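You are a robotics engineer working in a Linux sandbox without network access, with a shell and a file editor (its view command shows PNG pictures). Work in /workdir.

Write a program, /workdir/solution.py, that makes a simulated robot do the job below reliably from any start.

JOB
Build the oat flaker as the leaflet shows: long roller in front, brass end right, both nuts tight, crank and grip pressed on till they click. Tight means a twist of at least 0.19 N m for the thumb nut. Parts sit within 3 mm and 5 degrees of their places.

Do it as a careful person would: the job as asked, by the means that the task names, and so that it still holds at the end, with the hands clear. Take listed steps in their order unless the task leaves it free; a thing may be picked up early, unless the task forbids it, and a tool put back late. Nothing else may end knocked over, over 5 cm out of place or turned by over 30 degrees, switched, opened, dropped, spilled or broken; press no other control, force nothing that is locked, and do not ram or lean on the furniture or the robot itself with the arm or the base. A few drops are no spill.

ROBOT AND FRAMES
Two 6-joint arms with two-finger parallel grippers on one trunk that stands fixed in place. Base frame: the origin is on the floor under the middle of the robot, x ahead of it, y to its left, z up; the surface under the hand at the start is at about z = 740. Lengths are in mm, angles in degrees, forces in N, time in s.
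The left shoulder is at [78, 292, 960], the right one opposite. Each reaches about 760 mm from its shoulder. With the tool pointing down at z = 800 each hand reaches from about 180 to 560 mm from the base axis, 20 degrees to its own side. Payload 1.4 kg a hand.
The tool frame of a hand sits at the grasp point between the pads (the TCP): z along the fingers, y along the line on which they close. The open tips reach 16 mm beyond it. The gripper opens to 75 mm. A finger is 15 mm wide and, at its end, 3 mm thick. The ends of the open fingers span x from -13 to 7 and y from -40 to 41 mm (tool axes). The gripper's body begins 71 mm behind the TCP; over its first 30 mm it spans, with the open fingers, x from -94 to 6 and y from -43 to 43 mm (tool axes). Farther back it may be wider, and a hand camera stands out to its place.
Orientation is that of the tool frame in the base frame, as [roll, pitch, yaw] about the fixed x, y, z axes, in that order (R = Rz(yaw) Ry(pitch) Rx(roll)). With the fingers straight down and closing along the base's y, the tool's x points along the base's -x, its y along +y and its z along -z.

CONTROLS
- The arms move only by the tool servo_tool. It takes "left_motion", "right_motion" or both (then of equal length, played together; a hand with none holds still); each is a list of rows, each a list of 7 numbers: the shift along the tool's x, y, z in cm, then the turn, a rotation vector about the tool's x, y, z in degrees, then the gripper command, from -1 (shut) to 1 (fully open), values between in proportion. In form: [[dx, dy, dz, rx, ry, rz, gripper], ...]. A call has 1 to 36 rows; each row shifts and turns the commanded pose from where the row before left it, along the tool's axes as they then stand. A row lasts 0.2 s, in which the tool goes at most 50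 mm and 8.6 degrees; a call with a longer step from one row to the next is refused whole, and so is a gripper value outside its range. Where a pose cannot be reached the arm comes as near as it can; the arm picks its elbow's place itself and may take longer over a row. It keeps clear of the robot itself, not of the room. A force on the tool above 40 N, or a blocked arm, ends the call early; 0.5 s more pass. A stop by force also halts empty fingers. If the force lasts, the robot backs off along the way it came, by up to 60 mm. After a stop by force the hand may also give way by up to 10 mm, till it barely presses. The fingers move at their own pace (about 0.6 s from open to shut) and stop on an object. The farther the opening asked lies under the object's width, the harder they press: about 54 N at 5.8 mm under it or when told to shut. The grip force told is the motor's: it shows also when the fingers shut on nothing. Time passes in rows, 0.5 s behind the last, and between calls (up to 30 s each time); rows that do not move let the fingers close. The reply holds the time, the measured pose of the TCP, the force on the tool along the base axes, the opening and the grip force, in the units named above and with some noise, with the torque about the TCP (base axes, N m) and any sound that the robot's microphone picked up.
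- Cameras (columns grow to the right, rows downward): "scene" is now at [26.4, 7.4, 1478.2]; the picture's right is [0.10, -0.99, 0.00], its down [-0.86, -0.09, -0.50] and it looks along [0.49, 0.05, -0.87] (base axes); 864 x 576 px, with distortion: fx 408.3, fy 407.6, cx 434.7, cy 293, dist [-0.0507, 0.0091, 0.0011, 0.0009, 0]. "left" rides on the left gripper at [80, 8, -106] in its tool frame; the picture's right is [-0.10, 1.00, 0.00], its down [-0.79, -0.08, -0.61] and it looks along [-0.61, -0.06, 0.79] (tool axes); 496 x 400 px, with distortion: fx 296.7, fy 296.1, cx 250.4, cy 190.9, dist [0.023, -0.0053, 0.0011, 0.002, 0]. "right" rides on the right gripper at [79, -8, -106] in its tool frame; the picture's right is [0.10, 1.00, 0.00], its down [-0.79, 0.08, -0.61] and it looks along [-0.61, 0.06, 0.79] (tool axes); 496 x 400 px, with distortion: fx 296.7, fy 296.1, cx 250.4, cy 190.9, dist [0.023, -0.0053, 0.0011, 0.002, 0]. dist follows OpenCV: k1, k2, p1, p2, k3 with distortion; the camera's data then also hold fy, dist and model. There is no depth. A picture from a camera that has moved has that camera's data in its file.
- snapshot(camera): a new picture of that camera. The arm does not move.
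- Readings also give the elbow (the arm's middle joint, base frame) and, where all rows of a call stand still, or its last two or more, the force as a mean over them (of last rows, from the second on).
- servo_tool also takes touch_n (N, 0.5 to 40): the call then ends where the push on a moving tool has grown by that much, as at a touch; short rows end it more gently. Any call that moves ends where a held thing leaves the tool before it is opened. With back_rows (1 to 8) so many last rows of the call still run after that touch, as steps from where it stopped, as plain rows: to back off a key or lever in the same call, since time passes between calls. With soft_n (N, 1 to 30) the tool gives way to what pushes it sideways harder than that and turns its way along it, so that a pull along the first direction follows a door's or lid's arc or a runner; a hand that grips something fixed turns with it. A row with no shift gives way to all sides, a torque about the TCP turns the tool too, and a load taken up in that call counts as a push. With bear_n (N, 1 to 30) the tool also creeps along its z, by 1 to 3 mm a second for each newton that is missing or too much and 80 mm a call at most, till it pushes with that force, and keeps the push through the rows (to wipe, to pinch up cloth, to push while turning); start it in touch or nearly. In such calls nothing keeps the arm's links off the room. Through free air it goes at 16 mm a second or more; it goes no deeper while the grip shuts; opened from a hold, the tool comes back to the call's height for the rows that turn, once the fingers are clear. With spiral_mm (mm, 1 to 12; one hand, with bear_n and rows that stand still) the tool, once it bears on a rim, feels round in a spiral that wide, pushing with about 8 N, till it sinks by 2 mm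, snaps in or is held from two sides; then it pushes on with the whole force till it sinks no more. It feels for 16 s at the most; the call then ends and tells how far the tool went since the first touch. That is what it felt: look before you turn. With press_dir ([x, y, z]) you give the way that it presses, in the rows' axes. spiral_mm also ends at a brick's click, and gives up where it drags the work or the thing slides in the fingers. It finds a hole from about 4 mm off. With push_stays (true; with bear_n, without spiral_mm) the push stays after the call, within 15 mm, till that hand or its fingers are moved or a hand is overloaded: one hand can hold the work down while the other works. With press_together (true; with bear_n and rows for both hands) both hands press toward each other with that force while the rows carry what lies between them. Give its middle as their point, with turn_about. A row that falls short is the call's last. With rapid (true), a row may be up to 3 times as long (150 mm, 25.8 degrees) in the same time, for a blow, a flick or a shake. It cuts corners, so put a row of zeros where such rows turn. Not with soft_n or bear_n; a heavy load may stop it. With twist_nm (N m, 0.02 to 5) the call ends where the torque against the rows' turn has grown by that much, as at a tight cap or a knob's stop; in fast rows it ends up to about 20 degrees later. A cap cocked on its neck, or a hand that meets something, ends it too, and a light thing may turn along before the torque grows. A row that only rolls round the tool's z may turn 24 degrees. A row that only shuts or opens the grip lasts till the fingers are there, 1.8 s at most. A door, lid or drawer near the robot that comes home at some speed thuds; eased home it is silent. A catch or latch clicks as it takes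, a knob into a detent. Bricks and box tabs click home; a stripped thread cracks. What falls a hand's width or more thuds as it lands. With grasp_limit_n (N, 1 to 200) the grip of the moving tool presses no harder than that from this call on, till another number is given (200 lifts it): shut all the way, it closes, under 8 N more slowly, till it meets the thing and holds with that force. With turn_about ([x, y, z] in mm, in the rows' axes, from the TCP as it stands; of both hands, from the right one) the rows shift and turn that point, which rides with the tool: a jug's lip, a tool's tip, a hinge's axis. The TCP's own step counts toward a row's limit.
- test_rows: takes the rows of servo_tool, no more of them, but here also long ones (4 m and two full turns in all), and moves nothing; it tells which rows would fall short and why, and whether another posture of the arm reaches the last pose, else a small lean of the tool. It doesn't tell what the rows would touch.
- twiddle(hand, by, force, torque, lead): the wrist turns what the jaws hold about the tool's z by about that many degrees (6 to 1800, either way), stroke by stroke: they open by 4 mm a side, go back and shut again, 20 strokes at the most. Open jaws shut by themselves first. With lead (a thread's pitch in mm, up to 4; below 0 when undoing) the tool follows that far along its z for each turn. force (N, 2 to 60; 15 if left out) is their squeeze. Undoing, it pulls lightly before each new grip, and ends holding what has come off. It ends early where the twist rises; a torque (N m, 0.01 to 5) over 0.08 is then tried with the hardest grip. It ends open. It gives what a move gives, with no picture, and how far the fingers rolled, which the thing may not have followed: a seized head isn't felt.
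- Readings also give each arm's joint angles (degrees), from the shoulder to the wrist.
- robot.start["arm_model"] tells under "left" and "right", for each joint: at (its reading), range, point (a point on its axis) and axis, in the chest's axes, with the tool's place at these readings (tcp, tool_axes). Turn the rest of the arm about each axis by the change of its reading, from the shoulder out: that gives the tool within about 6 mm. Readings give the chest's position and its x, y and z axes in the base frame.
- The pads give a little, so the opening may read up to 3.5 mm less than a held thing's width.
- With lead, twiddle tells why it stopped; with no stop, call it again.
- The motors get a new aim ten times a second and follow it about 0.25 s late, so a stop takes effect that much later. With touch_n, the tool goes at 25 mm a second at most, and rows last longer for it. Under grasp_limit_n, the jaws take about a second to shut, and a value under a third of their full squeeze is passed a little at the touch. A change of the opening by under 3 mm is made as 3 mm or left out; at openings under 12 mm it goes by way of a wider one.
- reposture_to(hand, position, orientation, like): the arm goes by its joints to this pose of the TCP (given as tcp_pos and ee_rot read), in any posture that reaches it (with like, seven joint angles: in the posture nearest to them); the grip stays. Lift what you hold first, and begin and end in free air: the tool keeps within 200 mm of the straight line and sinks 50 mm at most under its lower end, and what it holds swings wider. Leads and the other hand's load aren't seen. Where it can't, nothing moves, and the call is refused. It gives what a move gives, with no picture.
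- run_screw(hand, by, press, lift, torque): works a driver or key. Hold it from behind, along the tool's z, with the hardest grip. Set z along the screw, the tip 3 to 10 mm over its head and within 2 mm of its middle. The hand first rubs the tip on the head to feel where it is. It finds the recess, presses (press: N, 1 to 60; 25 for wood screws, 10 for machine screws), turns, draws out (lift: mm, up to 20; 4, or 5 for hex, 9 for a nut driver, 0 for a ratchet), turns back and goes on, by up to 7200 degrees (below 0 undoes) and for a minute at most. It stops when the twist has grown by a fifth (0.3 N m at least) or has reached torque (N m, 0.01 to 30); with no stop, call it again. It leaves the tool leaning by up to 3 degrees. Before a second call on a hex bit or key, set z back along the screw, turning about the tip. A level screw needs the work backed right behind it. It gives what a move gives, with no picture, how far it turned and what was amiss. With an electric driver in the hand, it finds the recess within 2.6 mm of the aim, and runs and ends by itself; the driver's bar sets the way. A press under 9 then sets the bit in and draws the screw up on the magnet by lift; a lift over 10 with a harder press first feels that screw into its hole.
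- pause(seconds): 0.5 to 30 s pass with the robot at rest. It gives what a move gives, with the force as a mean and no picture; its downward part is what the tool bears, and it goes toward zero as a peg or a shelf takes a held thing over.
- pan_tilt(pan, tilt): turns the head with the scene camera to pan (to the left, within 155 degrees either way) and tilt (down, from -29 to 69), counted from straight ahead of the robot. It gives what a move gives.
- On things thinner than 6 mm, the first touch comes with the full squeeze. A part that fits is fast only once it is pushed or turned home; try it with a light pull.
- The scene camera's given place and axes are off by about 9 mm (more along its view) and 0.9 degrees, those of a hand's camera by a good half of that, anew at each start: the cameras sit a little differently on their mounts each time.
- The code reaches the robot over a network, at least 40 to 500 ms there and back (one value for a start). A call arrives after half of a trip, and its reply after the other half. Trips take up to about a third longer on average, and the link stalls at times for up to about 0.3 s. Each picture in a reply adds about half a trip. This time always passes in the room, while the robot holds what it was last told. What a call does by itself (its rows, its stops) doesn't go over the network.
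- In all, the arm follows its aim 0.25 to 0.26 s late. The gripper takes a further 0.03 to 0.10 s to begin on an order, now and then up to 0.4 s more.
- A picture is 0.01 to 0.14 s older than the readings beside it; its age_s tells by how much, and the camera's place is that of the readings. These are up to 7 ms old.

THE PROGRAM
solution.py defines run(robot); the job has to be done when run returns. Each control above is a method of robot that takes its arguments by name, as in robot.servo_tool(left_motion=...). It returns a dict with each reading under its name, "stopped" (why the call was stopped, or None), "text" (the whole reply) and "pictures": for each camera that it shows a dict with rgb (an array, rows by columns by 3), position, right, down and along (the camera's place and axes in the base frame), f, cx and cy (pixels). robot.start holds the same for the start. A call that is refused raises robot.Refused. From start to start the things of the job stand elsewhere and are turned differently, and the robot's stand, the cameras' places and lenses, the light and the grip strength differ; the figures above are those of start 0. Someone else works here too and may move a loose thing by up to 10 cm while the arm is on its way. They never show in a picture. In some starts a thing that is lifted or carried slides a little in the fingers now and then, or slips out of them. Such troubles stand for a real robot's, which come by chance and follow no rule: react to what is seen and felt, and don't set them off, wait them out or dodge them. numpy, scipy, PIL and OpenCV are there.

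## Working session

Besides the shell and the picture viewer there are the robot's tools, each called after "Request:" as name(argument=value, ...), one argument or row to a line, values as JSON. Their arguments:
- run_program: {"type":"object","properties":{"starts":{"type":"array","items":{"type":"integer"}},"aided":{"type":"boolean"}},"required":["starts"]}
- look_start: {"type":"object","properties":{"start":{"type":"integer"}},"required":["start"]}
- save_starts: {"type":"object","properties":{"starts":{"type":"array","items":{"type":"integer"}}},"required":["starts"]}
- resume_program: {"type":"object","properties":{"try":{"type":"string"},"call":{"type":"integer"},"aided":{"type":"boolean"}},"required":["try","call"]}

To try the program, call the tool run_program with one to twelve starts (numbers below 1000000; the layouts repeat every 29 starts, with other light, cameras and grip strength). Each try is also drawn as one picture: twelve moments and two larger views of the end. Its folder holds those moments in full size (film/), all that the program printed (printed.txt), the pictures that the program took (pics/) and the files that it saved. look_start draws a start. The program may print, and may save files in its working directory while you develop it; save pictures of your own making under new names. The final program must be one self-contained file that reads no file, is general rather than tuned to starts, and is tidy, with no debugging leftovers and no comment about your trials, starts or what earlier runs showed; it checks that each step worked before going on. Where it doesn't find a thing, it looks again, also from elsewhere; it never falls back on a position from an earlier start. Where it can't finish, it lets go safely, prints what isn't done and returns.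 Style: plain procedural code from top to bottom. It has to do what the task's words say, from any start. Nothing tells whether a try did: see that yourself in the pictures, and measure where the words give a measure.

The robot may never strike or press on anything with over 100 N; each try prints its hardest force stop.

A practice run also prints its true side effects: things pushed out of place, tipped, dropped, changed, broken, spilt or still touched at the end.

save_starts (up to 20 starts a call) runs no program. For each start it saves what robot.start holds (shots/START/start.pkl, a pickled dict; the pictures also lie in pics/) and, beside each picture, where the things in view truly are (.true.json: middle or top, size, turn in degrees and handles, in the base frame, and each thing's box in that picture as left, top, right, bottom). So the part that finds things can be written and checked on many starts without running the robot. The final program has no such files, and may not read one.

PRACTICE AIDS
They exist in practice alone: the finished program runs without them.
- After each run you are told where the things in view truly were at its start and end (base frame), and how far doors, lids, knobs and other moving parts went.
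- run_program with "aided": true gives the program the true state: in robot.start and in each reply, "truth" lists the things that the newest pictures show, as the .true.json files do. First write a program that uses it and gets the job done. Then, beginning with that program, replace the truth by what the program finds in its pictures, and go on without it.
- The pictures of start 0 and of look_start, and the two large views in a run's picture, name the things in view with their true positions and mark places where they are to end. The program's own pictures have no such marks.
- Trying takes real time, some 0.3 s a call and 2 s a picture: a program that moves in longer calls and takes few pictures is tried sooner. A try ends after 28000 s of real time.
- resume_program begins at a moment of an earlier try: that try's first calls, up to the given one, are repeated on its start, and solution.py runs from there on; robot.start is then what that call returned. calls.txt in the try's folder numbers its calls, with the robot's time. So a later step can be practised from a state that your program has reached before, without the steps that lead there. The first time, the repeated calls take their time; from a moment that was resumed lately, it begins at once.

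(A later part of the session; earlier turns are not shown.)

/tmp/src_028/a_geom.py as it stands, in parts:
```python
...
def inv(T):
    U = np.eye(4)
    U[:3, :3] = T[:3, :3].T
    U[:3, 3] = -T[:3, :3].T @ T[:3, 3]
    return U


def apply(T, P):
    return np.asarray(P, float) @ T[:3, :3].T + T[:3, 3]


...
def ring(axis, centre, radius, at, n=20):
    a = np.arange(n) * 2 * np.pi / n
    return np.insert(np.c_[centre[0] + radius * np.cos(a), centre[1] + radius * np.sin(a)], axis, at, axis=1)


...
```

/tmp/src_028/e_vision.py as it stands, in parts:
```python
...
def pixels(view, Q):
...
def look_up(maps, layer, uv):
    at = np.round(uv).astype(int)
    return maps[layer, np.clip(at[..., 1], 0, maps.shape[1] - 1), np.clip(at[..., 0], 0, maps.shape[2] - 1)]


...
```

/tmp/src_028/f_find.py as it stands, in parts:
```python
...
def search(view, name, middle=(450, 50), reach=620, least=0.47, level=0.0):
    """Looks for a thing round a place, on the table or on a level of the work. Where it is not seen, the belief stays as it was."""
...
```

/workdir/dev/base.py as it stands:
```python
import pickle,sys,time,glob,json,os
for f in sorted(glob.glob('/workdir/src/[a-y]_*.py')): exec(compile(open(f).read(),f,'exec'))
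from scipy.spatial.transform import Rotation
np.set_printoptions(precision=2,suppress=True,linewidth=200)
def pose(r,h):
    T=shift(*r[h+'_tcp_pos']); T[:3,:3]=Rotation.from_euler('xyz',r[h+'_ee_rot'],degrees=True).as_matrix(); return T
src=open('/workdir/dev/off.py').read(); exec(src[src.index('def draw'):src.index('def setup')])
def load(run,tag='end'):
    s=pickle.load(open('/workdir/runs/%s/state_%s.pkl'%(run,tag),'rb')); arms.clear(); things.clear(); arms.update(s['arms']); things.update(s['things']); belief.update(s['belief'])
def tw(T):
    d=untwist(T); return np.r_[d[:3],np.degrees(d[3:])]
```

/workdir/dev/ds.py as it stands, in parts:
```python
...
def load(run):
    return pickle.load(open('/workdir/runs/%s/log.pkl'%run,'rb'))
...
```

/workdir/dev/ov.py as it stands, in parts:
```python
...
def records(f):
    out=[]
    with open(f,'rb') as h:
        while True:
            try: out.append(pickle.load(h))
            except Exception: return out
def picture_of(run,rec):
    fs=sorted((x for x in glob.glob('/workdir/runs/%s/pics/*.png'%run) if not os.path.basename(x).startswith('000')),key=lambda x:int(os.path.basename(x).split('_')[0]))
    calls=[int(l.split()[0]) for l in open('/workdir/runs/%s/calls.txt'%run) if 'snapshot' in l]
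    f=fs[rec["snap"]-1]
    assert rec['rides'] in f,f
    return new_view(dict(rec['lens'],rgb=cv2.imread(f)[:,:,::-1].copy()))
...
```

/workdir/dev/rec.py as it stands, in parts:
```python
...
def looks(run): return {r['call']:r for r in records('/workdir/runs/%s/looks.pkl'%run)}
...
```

```bash
cd /workdir && sed -n 120,215p src/f_find.py; cat dev/wrap.py | head -90
```

```text
                uv = pixels(view, Q[good] + (apply(T, P) @ back[:3, :3].T).astype(np.float32))
                edge = look_up(edges, direction((ends[1] - ends[0])[:, ::-1] * (-1, 1)), uv)
                score = np.where(look_up(mask, 0, uv), 0.15, edge).mean(1) * colour[good]
                rows += [(score[k], *spots[good[k]], yaw) for k in np.argsort(-score)[:6]]
    rows, best = np.array(rows).reshape(-1, 5), []
    while len(rows) and len(best) < 6:
        top = rows[rows[:, 0].argmax()]
        best.append((top[0], shift(*top[1:4]) @ turn(2, top[4]) @ rest))
        rows = rows[(np.linalg.norm(rows[:, 1:4] - top[1:4], axis=1) > 2.5 * pitch) | (np.abs(wrap(rows[:, 4] - top[4])) > 25)]
    return best


def is_gripped(hand, shape, T):
    return all(clearance(finger, U, shape, T, 3) < 2.5 for finger, U, _ in finger_shapes(where(hand), arms[hand]["span"]))


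def judged(view, name, covers, start=None):
    """Fits a thing near where it is believed to be, and rates the fit by edges and colours."""
    shape, parent = PARTS[things[name]["kind"]], things[name]["parent"]
    T, slope = relative(name, view["rides"])
    T, doubt = inv(view["mount"]) @ T, slope @ belief["cov"] @ slope.T
    if start is None:
        fit = match_shape(view, shape, T, doubt, covers)
    else:
        fit = fit_edges(view, shape, inv(camera_of(view)) @ start, T, doubt, covers, (4, 2.5, 1.5, 1))
    fit.update(slope=slope, merit=0.0, trust=0.0)
    if fit["quality"] > 0 and (parent not in HANDS or is_gripped(parent, shape, camera_of(view) @ fit["pose"])):
        fit["quality"] += shape["faint"] + things[name]["lenience"]
        index, uv, area = seen_skin(view, shape, fit["pose"], covers)
        suits = look_up(colour_maps(view), shape["paint"][index], uv)
        fit["colour"] = (suits @ area + 8) / (area.sum() + 10)
        fit["merit"] = fit["quality"] * min(1.0, 0.15 + fit["colour"] / 0.8) - 0.003 * fit["strain"]
        fit["trust"] = fit["quality"] * min(1.0, 0.6 + 0.6 * fit["colour"]) - 0.003 * fit["strain"]
    return fit


def nearest_alike(shape, T, to):
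    """Of the poses in which a shape looks as at T, the nearest to another."""
    poses = T @ shape["alike"]
    T = poses[np.einsum("nij,ij->n", poses[:, :3, :3], to[:3, :3]).argmax()]
    if shape["spin"] is None:
        return T
    return T @ turn(shape["spin"], np.degrees(untwist(inv(T) @ to)[3 + shape["spin"]]))


def lay(name, T, mm=4.0, degrees=6.0):
    """Believes a thing to lie on the table at about this pose."""
    put(name, None, T, spread((mm, mm, 0.3), (0.4, 0.4, degrees)), upright(T, PARTS[things[name]["kind"]]["centre"]))


def whole_length(view, shape, T):
    """How many pixels of edge a shape would show in a picture without bounds or covers."""
    boundless = dict(view, rgb=np.empty((3000, 3000, 0)), cx=1500, cy=1500)
    return seen_edges(boundless, shape, T, [])[3].sum() + 1e-9


def turn_about(view, name, margin):
    """Turns the belief about a loose part round if its mark shows better, by a margin, at the other end. Returns whether it did."""
    shape, scores = PARTS[things[name]["kind"]], []
    if not shape["mark"] or things[name]["parent"] or things[name]["placed"]:
        return False
    for T in inv(camera_of(view)) @ where(name) @ np.array([EYE, turn(2, 180)]):
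        index, uv, normal, length = seen_edges(view, shape["mark"], T, covers_for(view, name) + [(shape, T)])
        place, strength = edge_peaks(view, uv, normal, 3) if len(index) else np.zeros((2, 0, 1))
        scores.append(((strength * np.exp(-0.5 * (place / 1.2) ** 2)).max(1) @ length + 2) / (length.sum() + 5))
    log("MARK", name, "%.2f %.2f" % tuple(scores))
    if scores[1] > scores[0] + margin:
        regauge(name, where(name) @ turn(2, 180))
    return scores[1] > scores[0] + margin


def search(view, name, middle=(450, 50), reach=620, least=0.47, level=0.0):
    """Looks for a thing round a place, on the table or on a level of the work. Where it is not seen, the belief stays as it was."""
    thing, shape = things[name], PARTS[things[name]["kind"]]
    before, cov = dict(thing), belief["cov"].copy()
    covers = covers_for(view, name)
    mask = covered(view, view["shades"] if level else covers)
    rests = shape["rests"][:None if thing["fell"] else shape["usual"]]
    poses = [found for rest in rests for found in sweep(view, shape, rest, np.array([*middle[:2], TABLE + level]), reach, mask)]
    fits = []
    for _, T in sorted(poses, key=lambda found: -found[0])[:1 if name == "leaflet" else 10]:
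        lay(name, T)
        fit = judged(view, name, covers, T)
        if fit["merit"] > 0:
            pose = camera_of(view) @ fit["pose"]
            clash = (any(clearance(shape, pose, other, U, 0) < -5 for other, U in known_shapes(name))
                     or any(gap(pose, U)[0] < 12 for kind, U in belief["phantoms"] if kind == thing["kind"]))
            fit["rank"] = -1 if clash else fit["merit"] - 0.25 * max(0.9 - fit["length"] / whole_length(view, shape, fit["pose"]), 0)
            fits.append((fit, T))
    fit, T = max(fits, key=lambda pair: pair[0]["rank"], default=(dict(rank=-1), None))
    thing.update(before)
    belief["cov"] = cov
    if fit["rank"] < least:
        return None
    if thing["found"] and thing["parent"] is None:
        same = judged(view, name, covers, nearest_alike(shape, camera_of(view) @ fit["pose"], where(name)))


# ================= dev wrapper (not part of the final program)
import pickle, time, traceback, base64, zlib, os
np.set_printoptions(precision=1, suppress=True, linewidth=250)
DEV = dict(depth=0, calls=0, view=None, t=0.0, f=None, truth=None)
def log(*a):
    if DEV["f"] is None: DEV["f"] = open("log.txt", "w")
    print("%4d %5.0f %s%s" % (DEV["calls"], DEV["t"], " " * DEV["depth"], " ".join(map(str, a))), file=DEV["f"], flush=True)
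def tw(T):
    d = untwist(T); return np.r_[d[:3], np.degrees(d[3:])]
def flush_view():
    v = DEV["view"]
    if v is None: return
    DEV["view"] = None
    try:
        back = inv(camera_of(v))
        rec = dict(call=v["call"], snap=DEV["snaps"], rides=v["rides"], mount=v["mount"], cam=camera_of(v), truth=v["truth"], lens={k: v[k] for k in ("f", "fy", "cx", "cy", "dist")},
                   things={n: (t["kind"], back @ where(n), t["parent"]) for n, t in things.items() if t["found"]},
                   width={h: arms[h]["width"] for h in HANDS}, tool={h: where(h) for h in HANDS}, reading={h: arms[h]["reading"] for h in HANDS})
        with open("looks.pkl", "ab") as f: pickle.dump(rec, f)
    except Exception: traceback.print_exc()
class Spy:
    def __init__(s, r): s.r = r; s.start = r.start; s.Refused = r.Refused
    def __getattr__(s, k):
        f = getattr(s.r, k)
        def g(**kw):
            flush_view()
            out = f(**kw); DEV["calls"] += 1; DEV["snaps"] = DEV.get("snaps", 0) + (k == "snapshot"); DEV["t"] = out.get("time_s", DEV["t"]); DEV["truth"] = out.get("truth")
            if k not in ("snapshot", "servo_tool") or out.get("stopped") or "out of reach" in out["text"] or out.get("heard"):
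                log("CALL", k, {a: b for a, b in kw.items() if "motion" not in a}, "|", " ".join(l for l in out["text"].split("\n") if not l.startswith(("left_", "right_", "chest", "head", "time_s")))[:700])
            if k != "snapshot":
                with open("calls.pkl", "ab") as f2: pickle.dump((DEV["calls"], k, kw, {a: b for a, b in out.items() if a not in ("pictures", "truth")}, {h: arms[h]["aim"] for h in arms}), f2)
            return out
        return g
def short(a):
    if isinstance(a, Spy): return ""
    if isinstance(a, dict) and "rgb" in a: return ""
    if isinstance(a, dict) and "side" in a: return "[%s side%d h%d]" % (a["hand"], a["side"], a["height"])
    if isinstance(a, dict) and "opening" in a: return "[%s g%d open%.0f cost%.1f way%s]" % (a["hand"], a.get("g", -1), a["opening"], a.get("cost", 0), np.round(a["way"]))
    if isinstance(a, dict) and "host" in a: return "<%s>" % a["name"]
    if isinstance(a, dict) and "merit" in a: return "q%.2f c%.2f m%.2f" % (a["quality"], a.get("colour", 0), a["merit"])
    if isinstance(a, dict): return str({k: round(float(v), 2) for k, v in a.items()}) if all(np.isscalar(v) and not isinstance(v, str) for v in a.values()) else "{..}"
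    if isinstance(a, np.ndarray) and a.ndim == 1 and a.size > 3: return "%.0f..%.0f" % (a[0], a[-1])
    if isinstance(a, list) and len(a) > 6 and np.isscalar(a[0]): return "%.0f*%d" % (a[0], len(a))
    if isinstance(a, np.ndarray): return str(np.round(a[:3, 3])) if a.shape == (4, 4) else str(np.round(a)) if a.size < 4 else ""
    if isinstance(a, (list, tuple, set)): return "(" + ",".join(short(x) for x in list(a)[:4]) + ")"
    return "%.1f" % a if isinstance(a, float) else str(a)
def fit_state(fit):
    T = inv(where(fit["host"]) @ fit["local"]) @ where(fit["name"]); R = fit["local"][:3, :3]; d = tw(T); a = arms[fit["hand"]]
    return "off %s rot %s F %s" % (R @ d[:3], R @ d[3:], np.round(a["force"]))
def trace(name, enter=True):
    f = globals().get(name)
    if f is None: return
    def g(*a, **kw):
        t0 = time.process_time(); args = " ".join(filter(None, map(short, a)))
        if enter: log(name, args); DEV["depth"] += 1
        try: out = f(*a, **kw)
        finally: DEV["depth"] -= enter
        dt = time.process_time() - t0
        fit = [x for x in a if isinstance(x, dict) and "host" in x and things[x["name"]]["parent"] in HANDS]
        if not enter or out is not None or fit: log(name, args if not enter else "", "->", short(out) if out is not None else "", fit_state(fit[0]) if fit else "", "(%.0fs)" % dt if dt > 2 else "")
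        return out
    globals()[name] = g
for _n in "survey refresh hunt take set_down move_aside fetch insert let_go check_seated".split() + EXTRA_TRACE: trace(_n)
for _n in "search travel push inspect common_grasp stopover set_opening".split() + EXTRA_LEAF: trace(_n, False)
_look, _track, _confirm = look, track, confirm
def look(robot, camera):
    v = _look(robot, camera); v["call"] = DEV["calls"]; v["truth"] = DEV["truth"]; DEV["view"] = v; return v
def track(view, name, mover, *a, **kw):
    b = inv(camera_of(view)) @ where(name); out = _track(view, name, mover, *a, **kw)
    log("track", name, out, " ".join(DEV.get("j", [])[-2:]), "moved", tw(inv(b) @ inv(camera_of(view)) @ where(name))); return out
_judged = judged
def judged(*a, **kw):
    f = _judged(*a, **kw); DEV["j"] = DEV.get("j", [])[-1:] + ["m%.2f/q%.2f/L%d/s%.0f" % (f["merit"], f["quality"], f["length"], f.get("strain", 0))]; return f
def confirm(view, names, *a, **kw):
    out = _confirm(view, names, *a, **kw)
    if out: log("confirm", " ".join("%s:%.2f" % (n.replace(" ", ""), m) for n, m in out.items()))
    return out
def after_tight(robot, hand): pass
def save_state(tag):
    pickle.dump(dict(arms=arms, things=things, belief=belief, calls=DEV["calls"]), open("state_%s.pkl" % tag, "wb"))
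def load_state(robot):
    s = pickle.loads(zlib.decompress(base64.b85decode(STATE)))
    arms.update(s["arms"]); things.update(s["things"]); belief.update(s["belief"]); DEV["calls"] = s["calls"]; belief.setdefault("clicked", False)
    for a in arms.values(): a.setdefault("exit", None); a.setdefault("trail", np.zeros(6))
    for t in things.values(): t.setdefault("vouched", False)
_run, _begin, _survey = run, begin, survey
def _marked(k, step):
    def g(robot, *a):
```

```bash
cd /workdir && python3 - <<'E'
import re,glob
for f in sorted(glob.glob('runs/02[3456]*/log.txt')):
    L=open(f).read().split('\n')
    out=[];n=0;prev=None
    for l in L:
        if 'slip_on grip' in l:
            if n: out.append('FAIL%d'%n)
            n=0
        if re.search(r' slide_on <grip>',l): n+=1
    print(f.split('/')[1],out,n,end=' | ')
E
sed -n 1505,1530p runs/026_start148/log.txt | cut -c1-170
```

```text
023_start61 ['FAIL8'] 7 | 023_start62 [] 1 | 023_start65 ['FAIL8'] 2 | 023_start66 ['FAIL8'] 2 | 023_start68 [] 1 | 023_start69 [] 1 | 023_start72 [] 5 | 023_start73 [] 1 | 023_start74 [] 1 | 023_start77 [] 1 | 023_start82 ['FAIL1'] 2 | 023_start85 [] 1 | 024_start107 [] 1 | 024_start108 [] 1 | 024_start109 [] 1 | 024_start110 [] 1 | 024_start112 [] 1 | 024_start113 ['FAIL8'] 3 | 024_start87 [] 1 | 024_start88 [] 1 | 024_start93 [] 1 | 024_start96 [] 1 | 024_start98 [] 1 | 024_start99 [] 1 | 025_start118 [] 1 | 025_start121 [] 1 | 025_start123 ['FAIL8'] 1 | 025_start128 [] 0 | 025_start129 [] 1 | 025_start131 [] 1 | 025_start133 [] 0 | 025_start134 [] 1 | 025_start138 [] 3 | 025_start139 [] 1 | 025_start143 ['FAIL8'] 1 | 025_start144 [] 1 | 026_start145 [] 1 | 026_start148 ['FAIL8'] 3 | 026_start150 [] 1 | 026_start152 [] 1 | 026_start153 [] 1 | 026_start155 [] 5 | 026_start156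 [] 1 | 026_start157 [] 7 | 026_start162 [] 1 | 026_start165 [] 1 | 026_start168 [] 1 | 026_start172 [] 4 |  907  2192    slide_on  -> False off [19.3  0.6  1.5] rot [ 0.2 -0.1 -0.4] F [-4. -0.  3.] 
 908  2194    lead <grip> 21..27 ->  off [28.2 -0.9 -2.9] rot [-0.3 -0.3 -0.3] F [-4.  1.  1.] 
 908  2194    line_up <grip> 21.6
 910  2197     track grip True m0.80/q0.80/L212/s0 m0.82/q0.83/L191/s4 moved [ 0.  -0.  -0.1 -0.  -0.   0. ]
 910  2197     track base True m0.67/q0.67/L1089/s1 m0.68/q0.70/L1112/s8 moved [-0.   0.1 -0.  -0.  -0.1  0. ]
 910  2197     confirm crank:0.59 cheek2:0.77
 910  2197     track crank True m0.61/q0.61/L575/s0 m0.61/q0.61/L574/s0 moved [-0.1  0.  -0.1 -0.1 -0.   0. ]
 910  2197     inspect <grip> -> True off [21.7  1.4  0.1] rot [ 0.4  0.  -0. ] F [-2. -0.  0.] 
 912  2201     track grip True m0.76/q0.76/L253/s1 m0.77/q0.78/L195/s4 moved [-0.  -0.   0.1 -0.  -0.   0. ]
 912  2201     track base True m0.67/q0.67/L1102/s2 m0.67/q0.68/L1104/s2 moved [ 0.3  0.2  0.1 -0.  -0.1  0. ]
 912  2201     confirm crank:0.55 cheek2:0.83
 912  2201     track crank True m0.56/q0.56/L532/s0 m0.57/q0.57/L520/s1 moved [-0.2 -0.  -0.1  0.1 -0.  -0. ]
 912  2201     inspect <grip> -> True off [23.5 -0.9 -0.1] rot [-0.3  0.1  0.2] F [-2.  0.  0.] 
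 912  2201    line_up  ->  off [23.5 -0.9 -0.1] rot [-0.3  0.1  0.2] F [-2.  0.  0.] 
 912  2201    slide_on <grip>
 913  2204     lead <grip> 22..13 ->  off [17.1  2.8 -1.2] rot [-0.3 -0.1 -0.8] F [ 2. -3.  0.] 
 914  2209     lead <grip> 16*20 3.5 1.8 0.0 2 ->  off [17.1 -1.2 -1.7] rot [-0.7 -0.4  0.1] F [-0. -4.  1.] 
 915  2214     lead <grip> 16*20 3.5 2.4 0.0 2 ->  off [17.3 -0.6 -1.2] rot [-0.1 -0.3 -0.3] F [ 4. -4. -3.] 
 917  2215     track grip True m0.74/q0.74/L253/s0 m0.77/q0.78/L186/s4 moved [ 0.  -0.  -0.1 -0.  -0.   0. ]
 917  2215     track base True m0.64/q0.65/L1108/s4 m0.65/q0.66/L1113/s3 moved [-0.5 -0.7  0.2 -0.  -0.1  0.1]
 917  2215     confirm crank:0.46 cheek2:0.80
 917  2215     track crank True m0.62/q0.62/L559/s2 m0.64/q0.64/L558/s2 moved [-0.  -0.1 -0.1  0.8  0.   0. ]
 917  2215     inspect <grip> -> True off [19.7 -0.5 -1.7] rot [-1.5 -0.6 -0.5] F [-1.  0. -0.] 
 917  2215    slide_on  -> False off [19.7 -0.5 -1.7] rot [-1.5 -0.6 -0.5] F [-1.  0. -0.] 
 918  2217    lead <grip> 22..28 ->  off [26.5 -0.5 -2.2] rot [-0.1 -0.7 -0.1] F [-0. -0.  0.] 
 918  2217    line_up <grip> 21.6
```

```bash
cd /workdir && python3 - <<'E'
import re,glob,pickle,numpy as np,os
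np.set_printoptions(precision=2,suppress=True)
for f in sorted(glob.glob('runs/02[3456]*/log.txt')):
    L=open(f).read().split('\n')
    n=0;on=False;last=None
    for l in L:
        if 'slip_on grip' in l: n=0;on=True
        if 'let_go' in l: on=False
        if on and re.search(r' slide_on <grip>',l): n+=1
        if on and 'slide_on  -> True' in l: last=l
    if not last: continue
    call=int(last.split()[0]); sight=''
    p=os.path.dirname(f)+'/looks.pkl'
    if os.path.exists(p):
        fh=open(p,'rb');best=None
        while True:
            try:r=pickle.load(fh)
            except Exception:break
            if r['call']<=call and 'grip' in r['things'] and r['things']['grip'][2]==r['rides']: best=r
        if best:
            T=np.linalg.inv(best['things']['crank'][1]); v=np.array([28,0,-62.7])-T[:3,3]; sight=str(v/np.linalg.norm(v))+' d%d'%(call-best['call'])
    print(f.split('/')[1],n,last[last.index('off'):last.index('F [')],sight)
E
```

```text
023_start61 7 off [1.6 3.7 2.7] rot [ 0.4  0.4 -0.5]  [-0.33  0.34 -0.88] d5
023_start62 1 off [ 0.8 -0.  -0.8] rot [-0.2 -0.5 -0.2]  [ 0.05 -0.21 -0.98] d3
023_start65 2 off [0.6 3.1 1.9] rot [ 0.3  0.2 -0.4]  [-0.38  0.05 -0.92] d3
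023_start66 2 off [4.8 0.7 0. ] rot [-2.2 -0.7 -0.9]  [-0.93 -0.13 -0.34] d4
023_start68 1 off [2.2 0.4 1.7] rot [-0.2  3.2  1.5]  [ 0.46  0.58 -0.68] d3
023_start69 1 off [-0.5 -0.7  0.1] rot [-0.1  0.1 -0.1]  [-0.93 -0.05 -0.37] d3
023_start72 5 off [1.8 4.  0.9] rot [ 0.8 -0.4 -0.8]  [-0.99  0.04 -0.16] d3
023_start73 1 off [-0.  -1.  -0.5] rot [-0.2 -0.5  0.1]  [-0.99 -0.04 -0.11] d3
023_start74 1 off [0.3 1.  0.5] rot [-0.1 -0.2 -0.6]  [-1.   -0.05 -0.06] d3
023_start77 1 off [0.3 1.8 0.1] rot [ 0.  -0.1 -0.3]  [-0.94 -0.03 -0.34] d3
023_start82 2 off [-1.4 -0.5  0.5] rot [0.  0.2 0.3]  [-0.93 -0.05 -0.37] d3
023_start85 1 off [ 3.6  0.8 -0.5] rot [-2.5 -0.2 -0.6]  [-1.   -0.04  0.03] d5
024_start107 1 off [0.7 0.2 1.7] rot [ 0.  -0.6 -0.1]  [ 0.03 -0.43 -0.9 ] d3
024_start108 1 off [0.4 1.5 1.1] rot [0.1 2.8 1.3]  [ 0.44  0.59 -0.68] d3
024_start109 1 off [1.5 2.4 0.5] rot [-0.  -0.4 -0. ]  [ 0.04 -0.45 -0.89] d4
024_start110 1 off [ 1.3  2.3 -0.4] rot [ 0.2 -0.2 -0.2]  [-1.   -0.03 -0.06] d3
024_start112 1 off [-0.7  0.6  0. ] rot [-0.1  0.3 -0.2]  [-0.99 -0.04 -0.1 ] d3
024_start113 3 off [0.5 1.2 2.1] rot [0.6 3.  1.3]  [ 0.45  0.59 -0.67] d3
024_start87 1 off [ 3.  -2.3 -1.7] rot [-0.3 -1.  -0.3]  [-1.   -0.03 -0.05] d3
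024_start88 1 off [0.3 0.9 0.7] rot [-0.1 -0.1 -0.3]  [-1.   -0.02 -0.05] d3
024_start93 1 off [ 1.5 -0.1  0.8] rot [0.1 1.1 0.8]  [-0.99 -0.06 -0.1 ] d4
024_start96 1 off [ 0.7 -0.8 -0.5] rot [-0.2 -0.3 -0.6]  [-0.99 -0.05 -0.09] d3
024_start98 1 off [-0.8 -0.2 -0.3] rot [-0.3  0.   0. ]  [-0.93 -0.06 -0.37] d3
024_start99 1 off [ 0.2  0.2 -0.2] rot [-0.1 -0.   0.2]  [-0.99 -0.04 -0.1 ] d3
025_start118 1 off [0.9 0.1 0.4] rot [-0.2 -0.2 -0.7]  [-0.94 -0.04 -0.34] d3
025_start121 1 off [1.9 1.4 0.9] rot [ 0.5 -0.5 -0.2]  [ 0.43  0.59 -0.68] d3
025_start123 1 off [ 0.9  0.3 -0.8] rot [-0.4 -0.4 -0.5]  [-0.99 -0.09 -0.06] d3
025_start129 1 off [-0.1 -1.4  0.1] rot [ 0.1 -0.5  0.3]  [ 0.04 -0.46 -0.89] d3
025_start131 1 off [ 1.   2.4 -0.2] rot [-0.2 -0.4 -0.3]  [-0.99 -0.06 -0.1 ] d3
025_start134 1 off [1.3 0.6 1.1] rot [-0.1 -0.3 -0.4]  [-1.   -0.04 -0.05] d3
025_start138 3 off [0.6 0.6 1.2] rot [ 0.2 -0.2  0. ]  [-0.02 -0.46 -0.89] d3
025_start139 1 off [ 2.9  0.7 -0.4] rot [-1.5 -0.4 -0.8]  [-1.   -0.03 -0.06] d4
025_start143 1 off [0.2 2.  0.3] rot [0.3 0.9 0.8]  [ 0.46  0.62 -0.64] d4
025_start144 1 off [0.2 0.6 1.2] rot [-0.1  2.6  0.8]  [ 0.44  0.59 -0.68] d4
026_start145 1 off [-4.6 -0.4  0.6] rot [-1.3  0.4 -0.6]  [-0.99 -0.09 -0.11] d4
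026_start148 3 off [ 2.2 -1.4  2.1] rot [-3.6 -0.2 -1. ]  [-1.   -0.06 -0.05] d6
026_start150 1 off [ 1.4 -0.1  0.8] rot [ 1.  -0.3 -0.2]  [ 0.45  0.58 -0.68] d4
026_start152 1 off [-0.3  0.  -0.3] rot [-0.4 -0.2  0.1]  [-1.   -0.04 -0.04] d6
026_start153 1 off [1.4 0.  0.1] rot [ 0.1 -0.2 -0.8]  [ 0.06 -0.48 -0.87] d4
026_start155 5 off [1.8 0.8 0.7] rot [0.4 2.6 1.8]  [ 0.41  0.6  -0.69] d4
026_start156 1 off [1.8 0.9 0. ] rot [ 2.4 -0.3 -0.3]  [ 0.43  0.6  -0.67] d4
026_start157 7 off [-0.3  0.7  2. ] rot [3.  2.  1.3]  [-0.99 -0.03 -0.11] d5
026_start162 1 off [-0.5 -0.4  1.4] rot [0.9 1.5 0.8]  [-0.94 -0.05 -0.34] d5
026_start165 1 off [2.2 0.2 0.6] rot [-1.5 -0.3 -0. ]  [ 0.06 -0.47 -0.88] d4
026_start168 1 off [ 1.3  0.5 -0.1] rot [ 0.3 -0.3 -0.4]  [-1.   -0.04 -0.05] d4
026_start172 4 off [8.5 2.5 4.1] rot [ 0.3  2.  -0.5]  [-0.22 -0.43 -0.88] d4
```

```bash
cd /workdir && python3 - <<'E'
import re,glob,collections,numpy as np
np.set_printoptions(precision=2,suppress=True)
C=collections.defaultdict(list);O=collections.defaultdict(list)
for f in sorted(glob.glob('runs/02[456]*/log.txt')):
    n=0;cur=None
    for l in open(f):
        m=re.search(r' insert <([a-z]+)',l)
        if m:
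            if cur: C[cur].append(n)
            cur=m.group(1);n=0
        if re.search(r' slide_on <',l): n+=1
        if 'slide_on  -> True' in l and 'off [' in l: O[cur].append([float(x) for x in l[l.index('off [')+5:].split(']')[0].split()])
    if cur: C[cur].append(n)
for k,v in C.items(): print(k,sorted(collections.Counter(v).items()),np.mean(O[k],0),np.std(O[k],0))
E
grep -n "crank=part" -A6 src/c_parts.py
```

```text
cheek [(0, 2), (1, 56), (2, 10), (3, 1), (4, 2), (6, 1)] [-0.67 -0.59  0.72] [0.75 0.81 0.52]
bearing [(0, 5), (1, 141), (2, 1), (8, 1)] [-0.03  0.07  0.68] [0.53 0.97 2.04]
short [(1, 29), (2, 5), (3, 1)] [-0.38  0.67  1.16] [0.81 0.68 0.52]
long [(1, 33), (2, 2)] [0.1  0.85 0.61] [0.97 0.68 0.42]
keeper [(0, 1), (1, 69), (8, 1)] [0.09 0.62 0.67] [0.6  0.79 0.48]
deck [(1, 31), (2, 2), (3, 1), (8, 1)] [-0.01  0.38  1.43] [0.61 0.52 0.57]
nut [(0, 1), (1, 68)] [0.1  1.12 5.13] [1.35 0.87 0.67]
crank [(1, 35), (2, 1)] [ 1.8  -0.16  0.57] [1.4  0.68 0.67]
grip [(1, 28), (3, 3), (4, 1), (5, 1), (7, 1), (8, 4)] [0.98 0.49 0.58] [1.86 1.09 1.05]
hopper [(1, 30), (2, 4)] [-0.1  -0.07 -0.26] [1.18 0.85 0.69]
lid [(1, 28), (2, 4)] [-0.23  0.36  0.69] [1.73 1.5  1.12]
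box [(1, 32)] [-0.66  1.37  1.17] [1.1  1.29 1.57]
97:    crank=part([rod(0, (0, 0), 11, (0, 15.4), "red"), box((0, 9.65), 7.25, (-71, -7), "red"), rod(0, (0, -62.7), 3.7, (9.65, 27.8), "steel")],
98-               [(0, (0, 0), 5.3, 0)], centre=(7, 0, -27), downs=(-Y, Y, -X, X), usual=3,
99-               pinches=flat(15.4, X, (7.7, 0, 0)) + flat(9.65, X, (4.8, 0, -24)) + flat(9.65, X, (4.8, 0, -40), fault=ROUGH)
100-               + flat(22, Y, (7.7, 0, 0)) + flat(14.5, Y, (4.8, 0, -30), fault=ROUGH)),
101-    grip=part([rod(0, (0, 0), 10.6, (0, 47), "brown")], downs=(-X, -Z), usual=2, spin=0, step=2.0, pinches=flat(21.2, Y, (24, 0, 0), (34, 0, 0))),
102-    hopper=part(walls([(0, 21.2, 16), (6.5, 21.2, 16)], 3, "cream") + walls([(6.5, 24.7, 18.5), (24.1, 24.7, 18.5), (70.1, 48, 43), (88, 48, 43)], 3, "cream"),
103-                centre=(0, 0, 53), downs=(-Z, X, Y, Z), twin=2, faint=0.1,
```

```bash
cd /workdir && cat dev/ov.py | head -40; cat dev/ed.py; grep -n "def look\b" -A8 dev/fake.py | head -30; grep -n "slide_in\|insert\|line_up" dev/fake.py | head
```

```text
# ov.py RUN cols size call[:focus[:pad]] ... -> /tmp/m.png  (overlay of the belief after each look)
exec(open('/workdir/dev/base.py').read())
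def records(f):
    out=[]
    with open(f,'rb') as h:
        while True:
            try: out.append(pickle.load(h))
            except Exception: return out
def picture_of(run,rec):
    fs=sorted((x for x in glob.glob('/workdir/runs/%s/pics/*.png'%run) if not os.path.basename(x).startswith('000')),key=lambda x:int(os.path.basename(x).split('_')[0]))
    calls=[int(l.split()[0]) for l in open('/workdir/runs/%s/calls.txt'%run) if 'snapshot' in l]
    f=fs[rec["snap"]-1]
    assert rec['rides'] in f,f
    return new_view(dict(rec['lens'],rgb=cv2.imread(f)[:,:,::-1].copy()))
if __name__=='__main__':
    run=sys.argv[1]; R={r['call']:r for r in records('/workdir/runs/%s/looks.pkl'%run)}; ims=[]
    for a in sys.argv[4:]:
        a=a.split(':'); r=R[min(R,key=lambda c:abs(c-int(a[0])))]; v=picture_of(run,r); h=r['rides']
        cov=[(s,inv(r['mount'])@U) for s,U in own_shades(h,r['width'][h])] if h!='scene' else []
        items=[(PARTS[k],T) for n,(k,T,p) in r['things'].items()] if 'raw' not in a else []
        im=draw(v,items,3,cov,pad=None)
        if len(a)>1 and a[1] not in('','raw'):
            k,T,_=r['things'][a[1].replace('_',' ')]; c=pixels(v,apply(T,PARTS[k]['mid']))*3; half=int(a[2])*3 if len(a)>2 else 300
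            if h!='scene': c=np.array(im.shape[1::-1])-c
            im=cv2.copyMakeBorder(im,1500,1500,1500,1500,cv2.BORDER_CONSTANT)[int(c[1])+1500-half:int(c[1])+1500+half,int(c[0])+1500-half:int(c[0])+1500+half].copy()
        cv2.putText(im,str(r['call']),(5,im.shape[0]//14),0,im.shape[0]/450,(255,0,255),2); ims.append(im)
    sheet(ims,int(sys.argv[2]),int(sys.argv[3]))
def sub(f,a,b,n=1):
    f='/workdir/'+f; s=open(f).read(); assert a in s,(f,a); open(f,'w').write(s.replace(a,b,n))
def between(f,a,b,new):
    f='/workdir/'+f; s=open(f).read(); i=s.index(a); j=s.index(b,i) if b else len(s); open(f,'w').write(s[:i]+new+s[j:])
4:sys.path.insert(0,'/workdir/dev'); from lay import layout
52:def insert(robot,fit):
```

```bash
cd /workdir && export OMP_NUM_THREADS=1 OPENBLAS_NUM_THREADS=1 && cat > /tmp/bore.py <<'E'
src=open('/workdir/dev/ov.py').read().split("if __name__")[0]; exec(src)
for d in sorted(glob.glob('/workdir/runs/026_start*/looks.pkl')):
    run=d.split('/')[-2]; out=[]
    for r in records(d):
        if 'grip' in r['things'] and r['things']['grip'][2]==r['rides'] and len(out)<7:
            v=picture_of(run,r); T=r['things']['grip'][1]; eye=inv(T)[:3,3]; end=47*(eye[0]>23.5)
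            bore, rim = (np.mean([look_up(v["rgb"][None], 0, pixels(v, apply(T, ring(0, (0, 0), radius, end)))) for radius in radii]) for radii in ((0.7, 1.5, 2.3), (6, 7, 8)))
            e=eye-(end,0,0); out.append('e%d c%.2f r%.2f(%d)'%(end,abs(e[0])/np.linalg.norm(e),bore/rim,rim))
    print(run,*out)
E
python3 /tmp/bore.py
```

```text
026_start145 e47 c0.22 r0.49(6) e47 c0.23 r0.72(17) e47 c0.47 r0.65(11) e47 c0.47 r0.49(7) e47 c0.98 r1.15(93) e47 c0.98 r0.90(24) e47 c0.98 r0.98(26)
026_start148 e47 c0.40 r2.24(37) e47 c0.40 r1.34(69) e47 c0.04 r0.71(23) e47 c0.04 r0.84(26) e47 c0.04 r0.91(30) e47 c0.04 r0.91(25) e47 c0.04 r0.97(28)
026_start150 e0 c0.64 r0.21(4) e0 c0.64 r0.08(15) e47 c0.39 r0.93(14) e47 c0.39 r1.01(38) e0 c0.46 r0.40(2) e0 c0.48 r0.05(22) e0 c0.47 r0.14(7)
026_start152 e47 c0.42 r1.14(57) e47 c0.42 r0.65(3) e47 c1.00 r1.42(77) e47 c1.00 r0.84(21) e47 c1.00 r0.83(17)
026_start153 e47 c0.49 r0.05(31) e47 c0.50 r0.06(26) e0 c0.09 r0.58(80) e0 c0.09 r0.50(115) e0 c0.09 r0.41(98) e0 c0.09 r0.45(102) e0 c0.09 r0.45(106)
026_start155 e47 c0.47 r0.08(36) e47 c0.47 r0.06(42) e0 c0.45 r0.06(43) e0 c0.46 r0.06(52) e0 c0.45 r0.05(33) e0 c0.44 r0.05(30) e0 c0.44 r0.11(60)
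026_start156 e0 c0.40 r0.04(22) e0 c0.41 r0.13(16) e0 c0.47 r0.16(7) e0 c0.48 r0.05(35) e0 c0.46 r0.21(42) e0 c0.46 r0.06(21)
026_start157 e47 c0.89 r1.00(58) e47 c0.90 r0.98(49) e47 c0.99 r1.17(90) e47 c0.99 r1.10(19) e47 c0.99 r1.13(15) e47 c0.99 r1.09(17) e47 c0.99 r1.09(14)
026_start162 e0 c0.65 r1.06(33) e0 c0.64 r1.07(39) e47 c0.87 r1.21(21) e47 c0.87 r1.18(26) e47 c0.87 r1.22(29) e47 c0.87 r1.23(26)
026_start165 e47 c0.68 r0.06(33) e47 c0.68 r0.04(24) e47 c0.69 r0.04(24) e47 c0.69 r0.08(24) e0 c0.09 r0.49(74) e0 c0.09 r0.46(122) e0 c0.08 r0.57(124)
026_start168 e47 c0.47 r0.65(30) e47 c0.46 r0.58(2) e47 c0.99 r1.54(86) e47 c0.99 r1.05(26) e47 c0.99 r1.10(19) e47 c0.99 r1.06(22) e47 c0.99 r1.07(21)
026_start172 e47 c0.20 r1.47(62) e47 c0.20 r0.66(32) e47 c0.12 r0.04(19) e47 c0.12 r0.52(17) e47 c0.12 r0.61(14) e47 c0.13 r0.61(13) e47 c0.13 r0.67(15)
```

```bash
cd /workdir && export OMP_NUM_THREADS=1 OPENBLAS_NUM_THREADS=1 && n=$(grep -n "slip_on grip" runs/026_start153/log.txt | head -1 | cut -d: -f1); grep -n "grip" runs/026_start153/log.txt | cut -c1-150 | head -50
```

```text
22:   5     9  search grip -> q0.88 c0.91 m0.88  
32:   7    40  confirm base:0.64 cheek2:0.67 bearing4:0.69 bearing2:0.71 hopper:0.57 lid:0.59 grip:0.87 cheek1:0.78 nut1:0.77 crank:0.62
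43:  12    57  confirm base:0.62 deck:0.84 rack:0.57 bearing4:0.68 bearing2:0.63 cheek2:0.79 keeper1:0.82 short:0.52 nut1:0.72 nut2:0.77 long:0.53 gri
56:  16    70 move_aside (bearing 4,grip,nut 1,nut 2)
63:  18    79     confirm bearing2:0.67 grip:0.60 nut2:0.75
67:  20    83     confirm bearing2:0.65 nut2:0.68 grip:0.71
82:  32   107 move_aside (grip,nut 1,nut 2)
84:  32   107  stopover grip {..} () False -> ([right g181 open37 cost0.3 way[ 0. -0. 45.]],[right g181 open37 cost0.8 way[-0. -0. 45.]])  (3s)
85:  32   107  take grip [right g181 open37 cost0.3 way[ 0. -0. 45.]] [ 0.  0. 25.]
86:  32   107   reach_for grip [right g181 open37 cost0.3 way[ 0. -0. 45.]] [26.  0. -7.]
89:  34   122    is_in_place right grip
91:  35   122     track grip True m0.71/q0.71/L279/s2 m0.72/q0.73/L279/s1 moved [-0.1 -0.2  0.1 -0.   0.2 -0.2]
93:  37   129    is_in_place right grip
95:  38   129     track grip True m0.65/q0.67/L304/s5 m0.71/q0.72/L304/s2 moved [-0.1  0.2  0.1 -0.   0.2 -0.6]
98:  43   139   track grip True m0.72/q0.73/L246/s1 m0.70/q0.72/L247/s5 moved [-0.2 -0.2  0.5  0.   1.   0.5]
99:  43   139  set_down grip [right g181 open37 cost0.8 way[-0. -0. 45.]]
101:  45   144   track grip True m0.61/q0.69/L247/s0 m0.56/q0.65/L253/s5 moved [ 0.1 -0.  -0.1  0.   0.4 -0. ]
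104:  49   154   is_in_place right grip
106:  50   154    track grip True m0.73/q0.73/L277/s1 m0.73/q0.73/L277/s1 moved [ 0.3  1.7  0.4 -0.   0.1 -0.5]
1358: 836  2120 ==== STEP 15 grip
1359: 836  2120 slip_on grip crank [ 10.   0. -63.] 17.6
1360: 836  2120  fetch grip [378. -31. 779.] [ -2. -40.  -0.]
1361: 836  2120   examine grip
1366: 838  2124    search grip [ 359. -357.  751.] 35 -> q0.73 c0.76 m0.73  
1369: 838  2124   take grip [right g367 open37 cost0.3 way[ 4. 16. 42.]] [ 0.  0. 25.]
1370: 838  2124    reach_for grip [right g367 open37 cost0.3 way[ 4. 16. 42.]] [38.  0. 12.]
1372: 839  2127     is_in_place right grip
1374: 840  2127      track grip True m0.86/q0.87/L285/s4 m0.87/q0.87/L285/s1 moved [-1.2 -0.   0.5  0.   0.1 -0. ]
1376: 841  2131     is_in_place right grip
1378: 842  2131      track grip True m0.80/q0.81/L314/s1 m0.81/q0.82/L314/s1 moved [-0.2 -0.   0.2  0.  -0.   0. ]
1381: 847  2141    track grip True m0.77/q0.81/L268/s0 m0.76/q0.80/L267/s5 moved [-0.5  0.   0.2 -0.   0.2 -0.2]
1382: 847  2141  fetch  -> (grip,[right g367 open37 cost1.5 way[ 23. -13.  36.]])  
1383: 847  2141  insert <grip>
1385: 849  2146   track grip True m0.75/q0.76/L276/s3 m0.74/q0.76/L276/s6 moved [-0. -0.  0. -0.  0. -0.]
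1393: 851  2153   track grip True m0.73/q0.73/L129/s1 m0.72/q0.73/L129/s4 moved [-0.1  0.2  0.7  0.  -0.3  0. ]
1395: 852  2159   inspect <grip> -> True off [41.4  3.3  2.6] rot [ 1.1 -0.6  0.7] F [-2. -0. -0.] 
1396: 853  2162   slide_in <grip>
1397: 853  2162    line_up <grip> 21.6
1398: 855  2165     track grip True m0.74/q0.77/L280/s2 m0.74/q0.76/L276/s5 moved [-0.  -0.   0.  -0.   0.1 -0. ]
1402: 855  2165     inspect <grip> -> True off [19.8  2.9  1.2] rot [0.4 0.9 0. ] F [ 1. -0.  1.] 
1403: 857  2169     track grip True m0.77/q0.80/L277/s2 m0.76/q0.80/L277/s5 moved [ 0.  -0.1 -0.2 -0.  -0.  -0. ]
1407: 857  2169     inspect <grip> -> True off [22.1 -0.9 -2.3] rot [-0.5 -0.3  0.1] F [-1. -0. -1.] 
1408: 859  2173     track grip True m0.75/q0.77/L277/s3 m0.74/q0.77/L277/s5 moved [-0.   0.   0.   0.   0.1 -0. ]
1412: 859  2173     inspect <grip> -> True off [21.9  0.9 -0.2] rot [ 0.1 -0.1  0.2] F [-1.  0. -1.] 
1414: 859  2173    slide_on <grip>
1415: 860  2177     lead <grip> 21..13 ->  off [14.2  0.3  0.6] rot [-0.  -0.2  0. ] F [-2. -1.  0.] 
1416: 861  2180     lead <grip> 12..-2 ->  off [ 0.  -1.1  0.3] rot [-0.2 -0.3  0.2] F [-0. -0. -0.] 
1417: 863  2181     track grip True m0.85/q0.86/L222/s1 m0.77/q0.80/L219/s4 moved [-0.2  0.   0.4  0.   0.3 -0. ]
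1421: 863  2181     inspect <grip> -> True off [1.4 0.  0.1] rot [ 0.1 -0.2 -0.8] F [ 5.  2. -2.] 
1425: 863  2181  let_go <grip>
```

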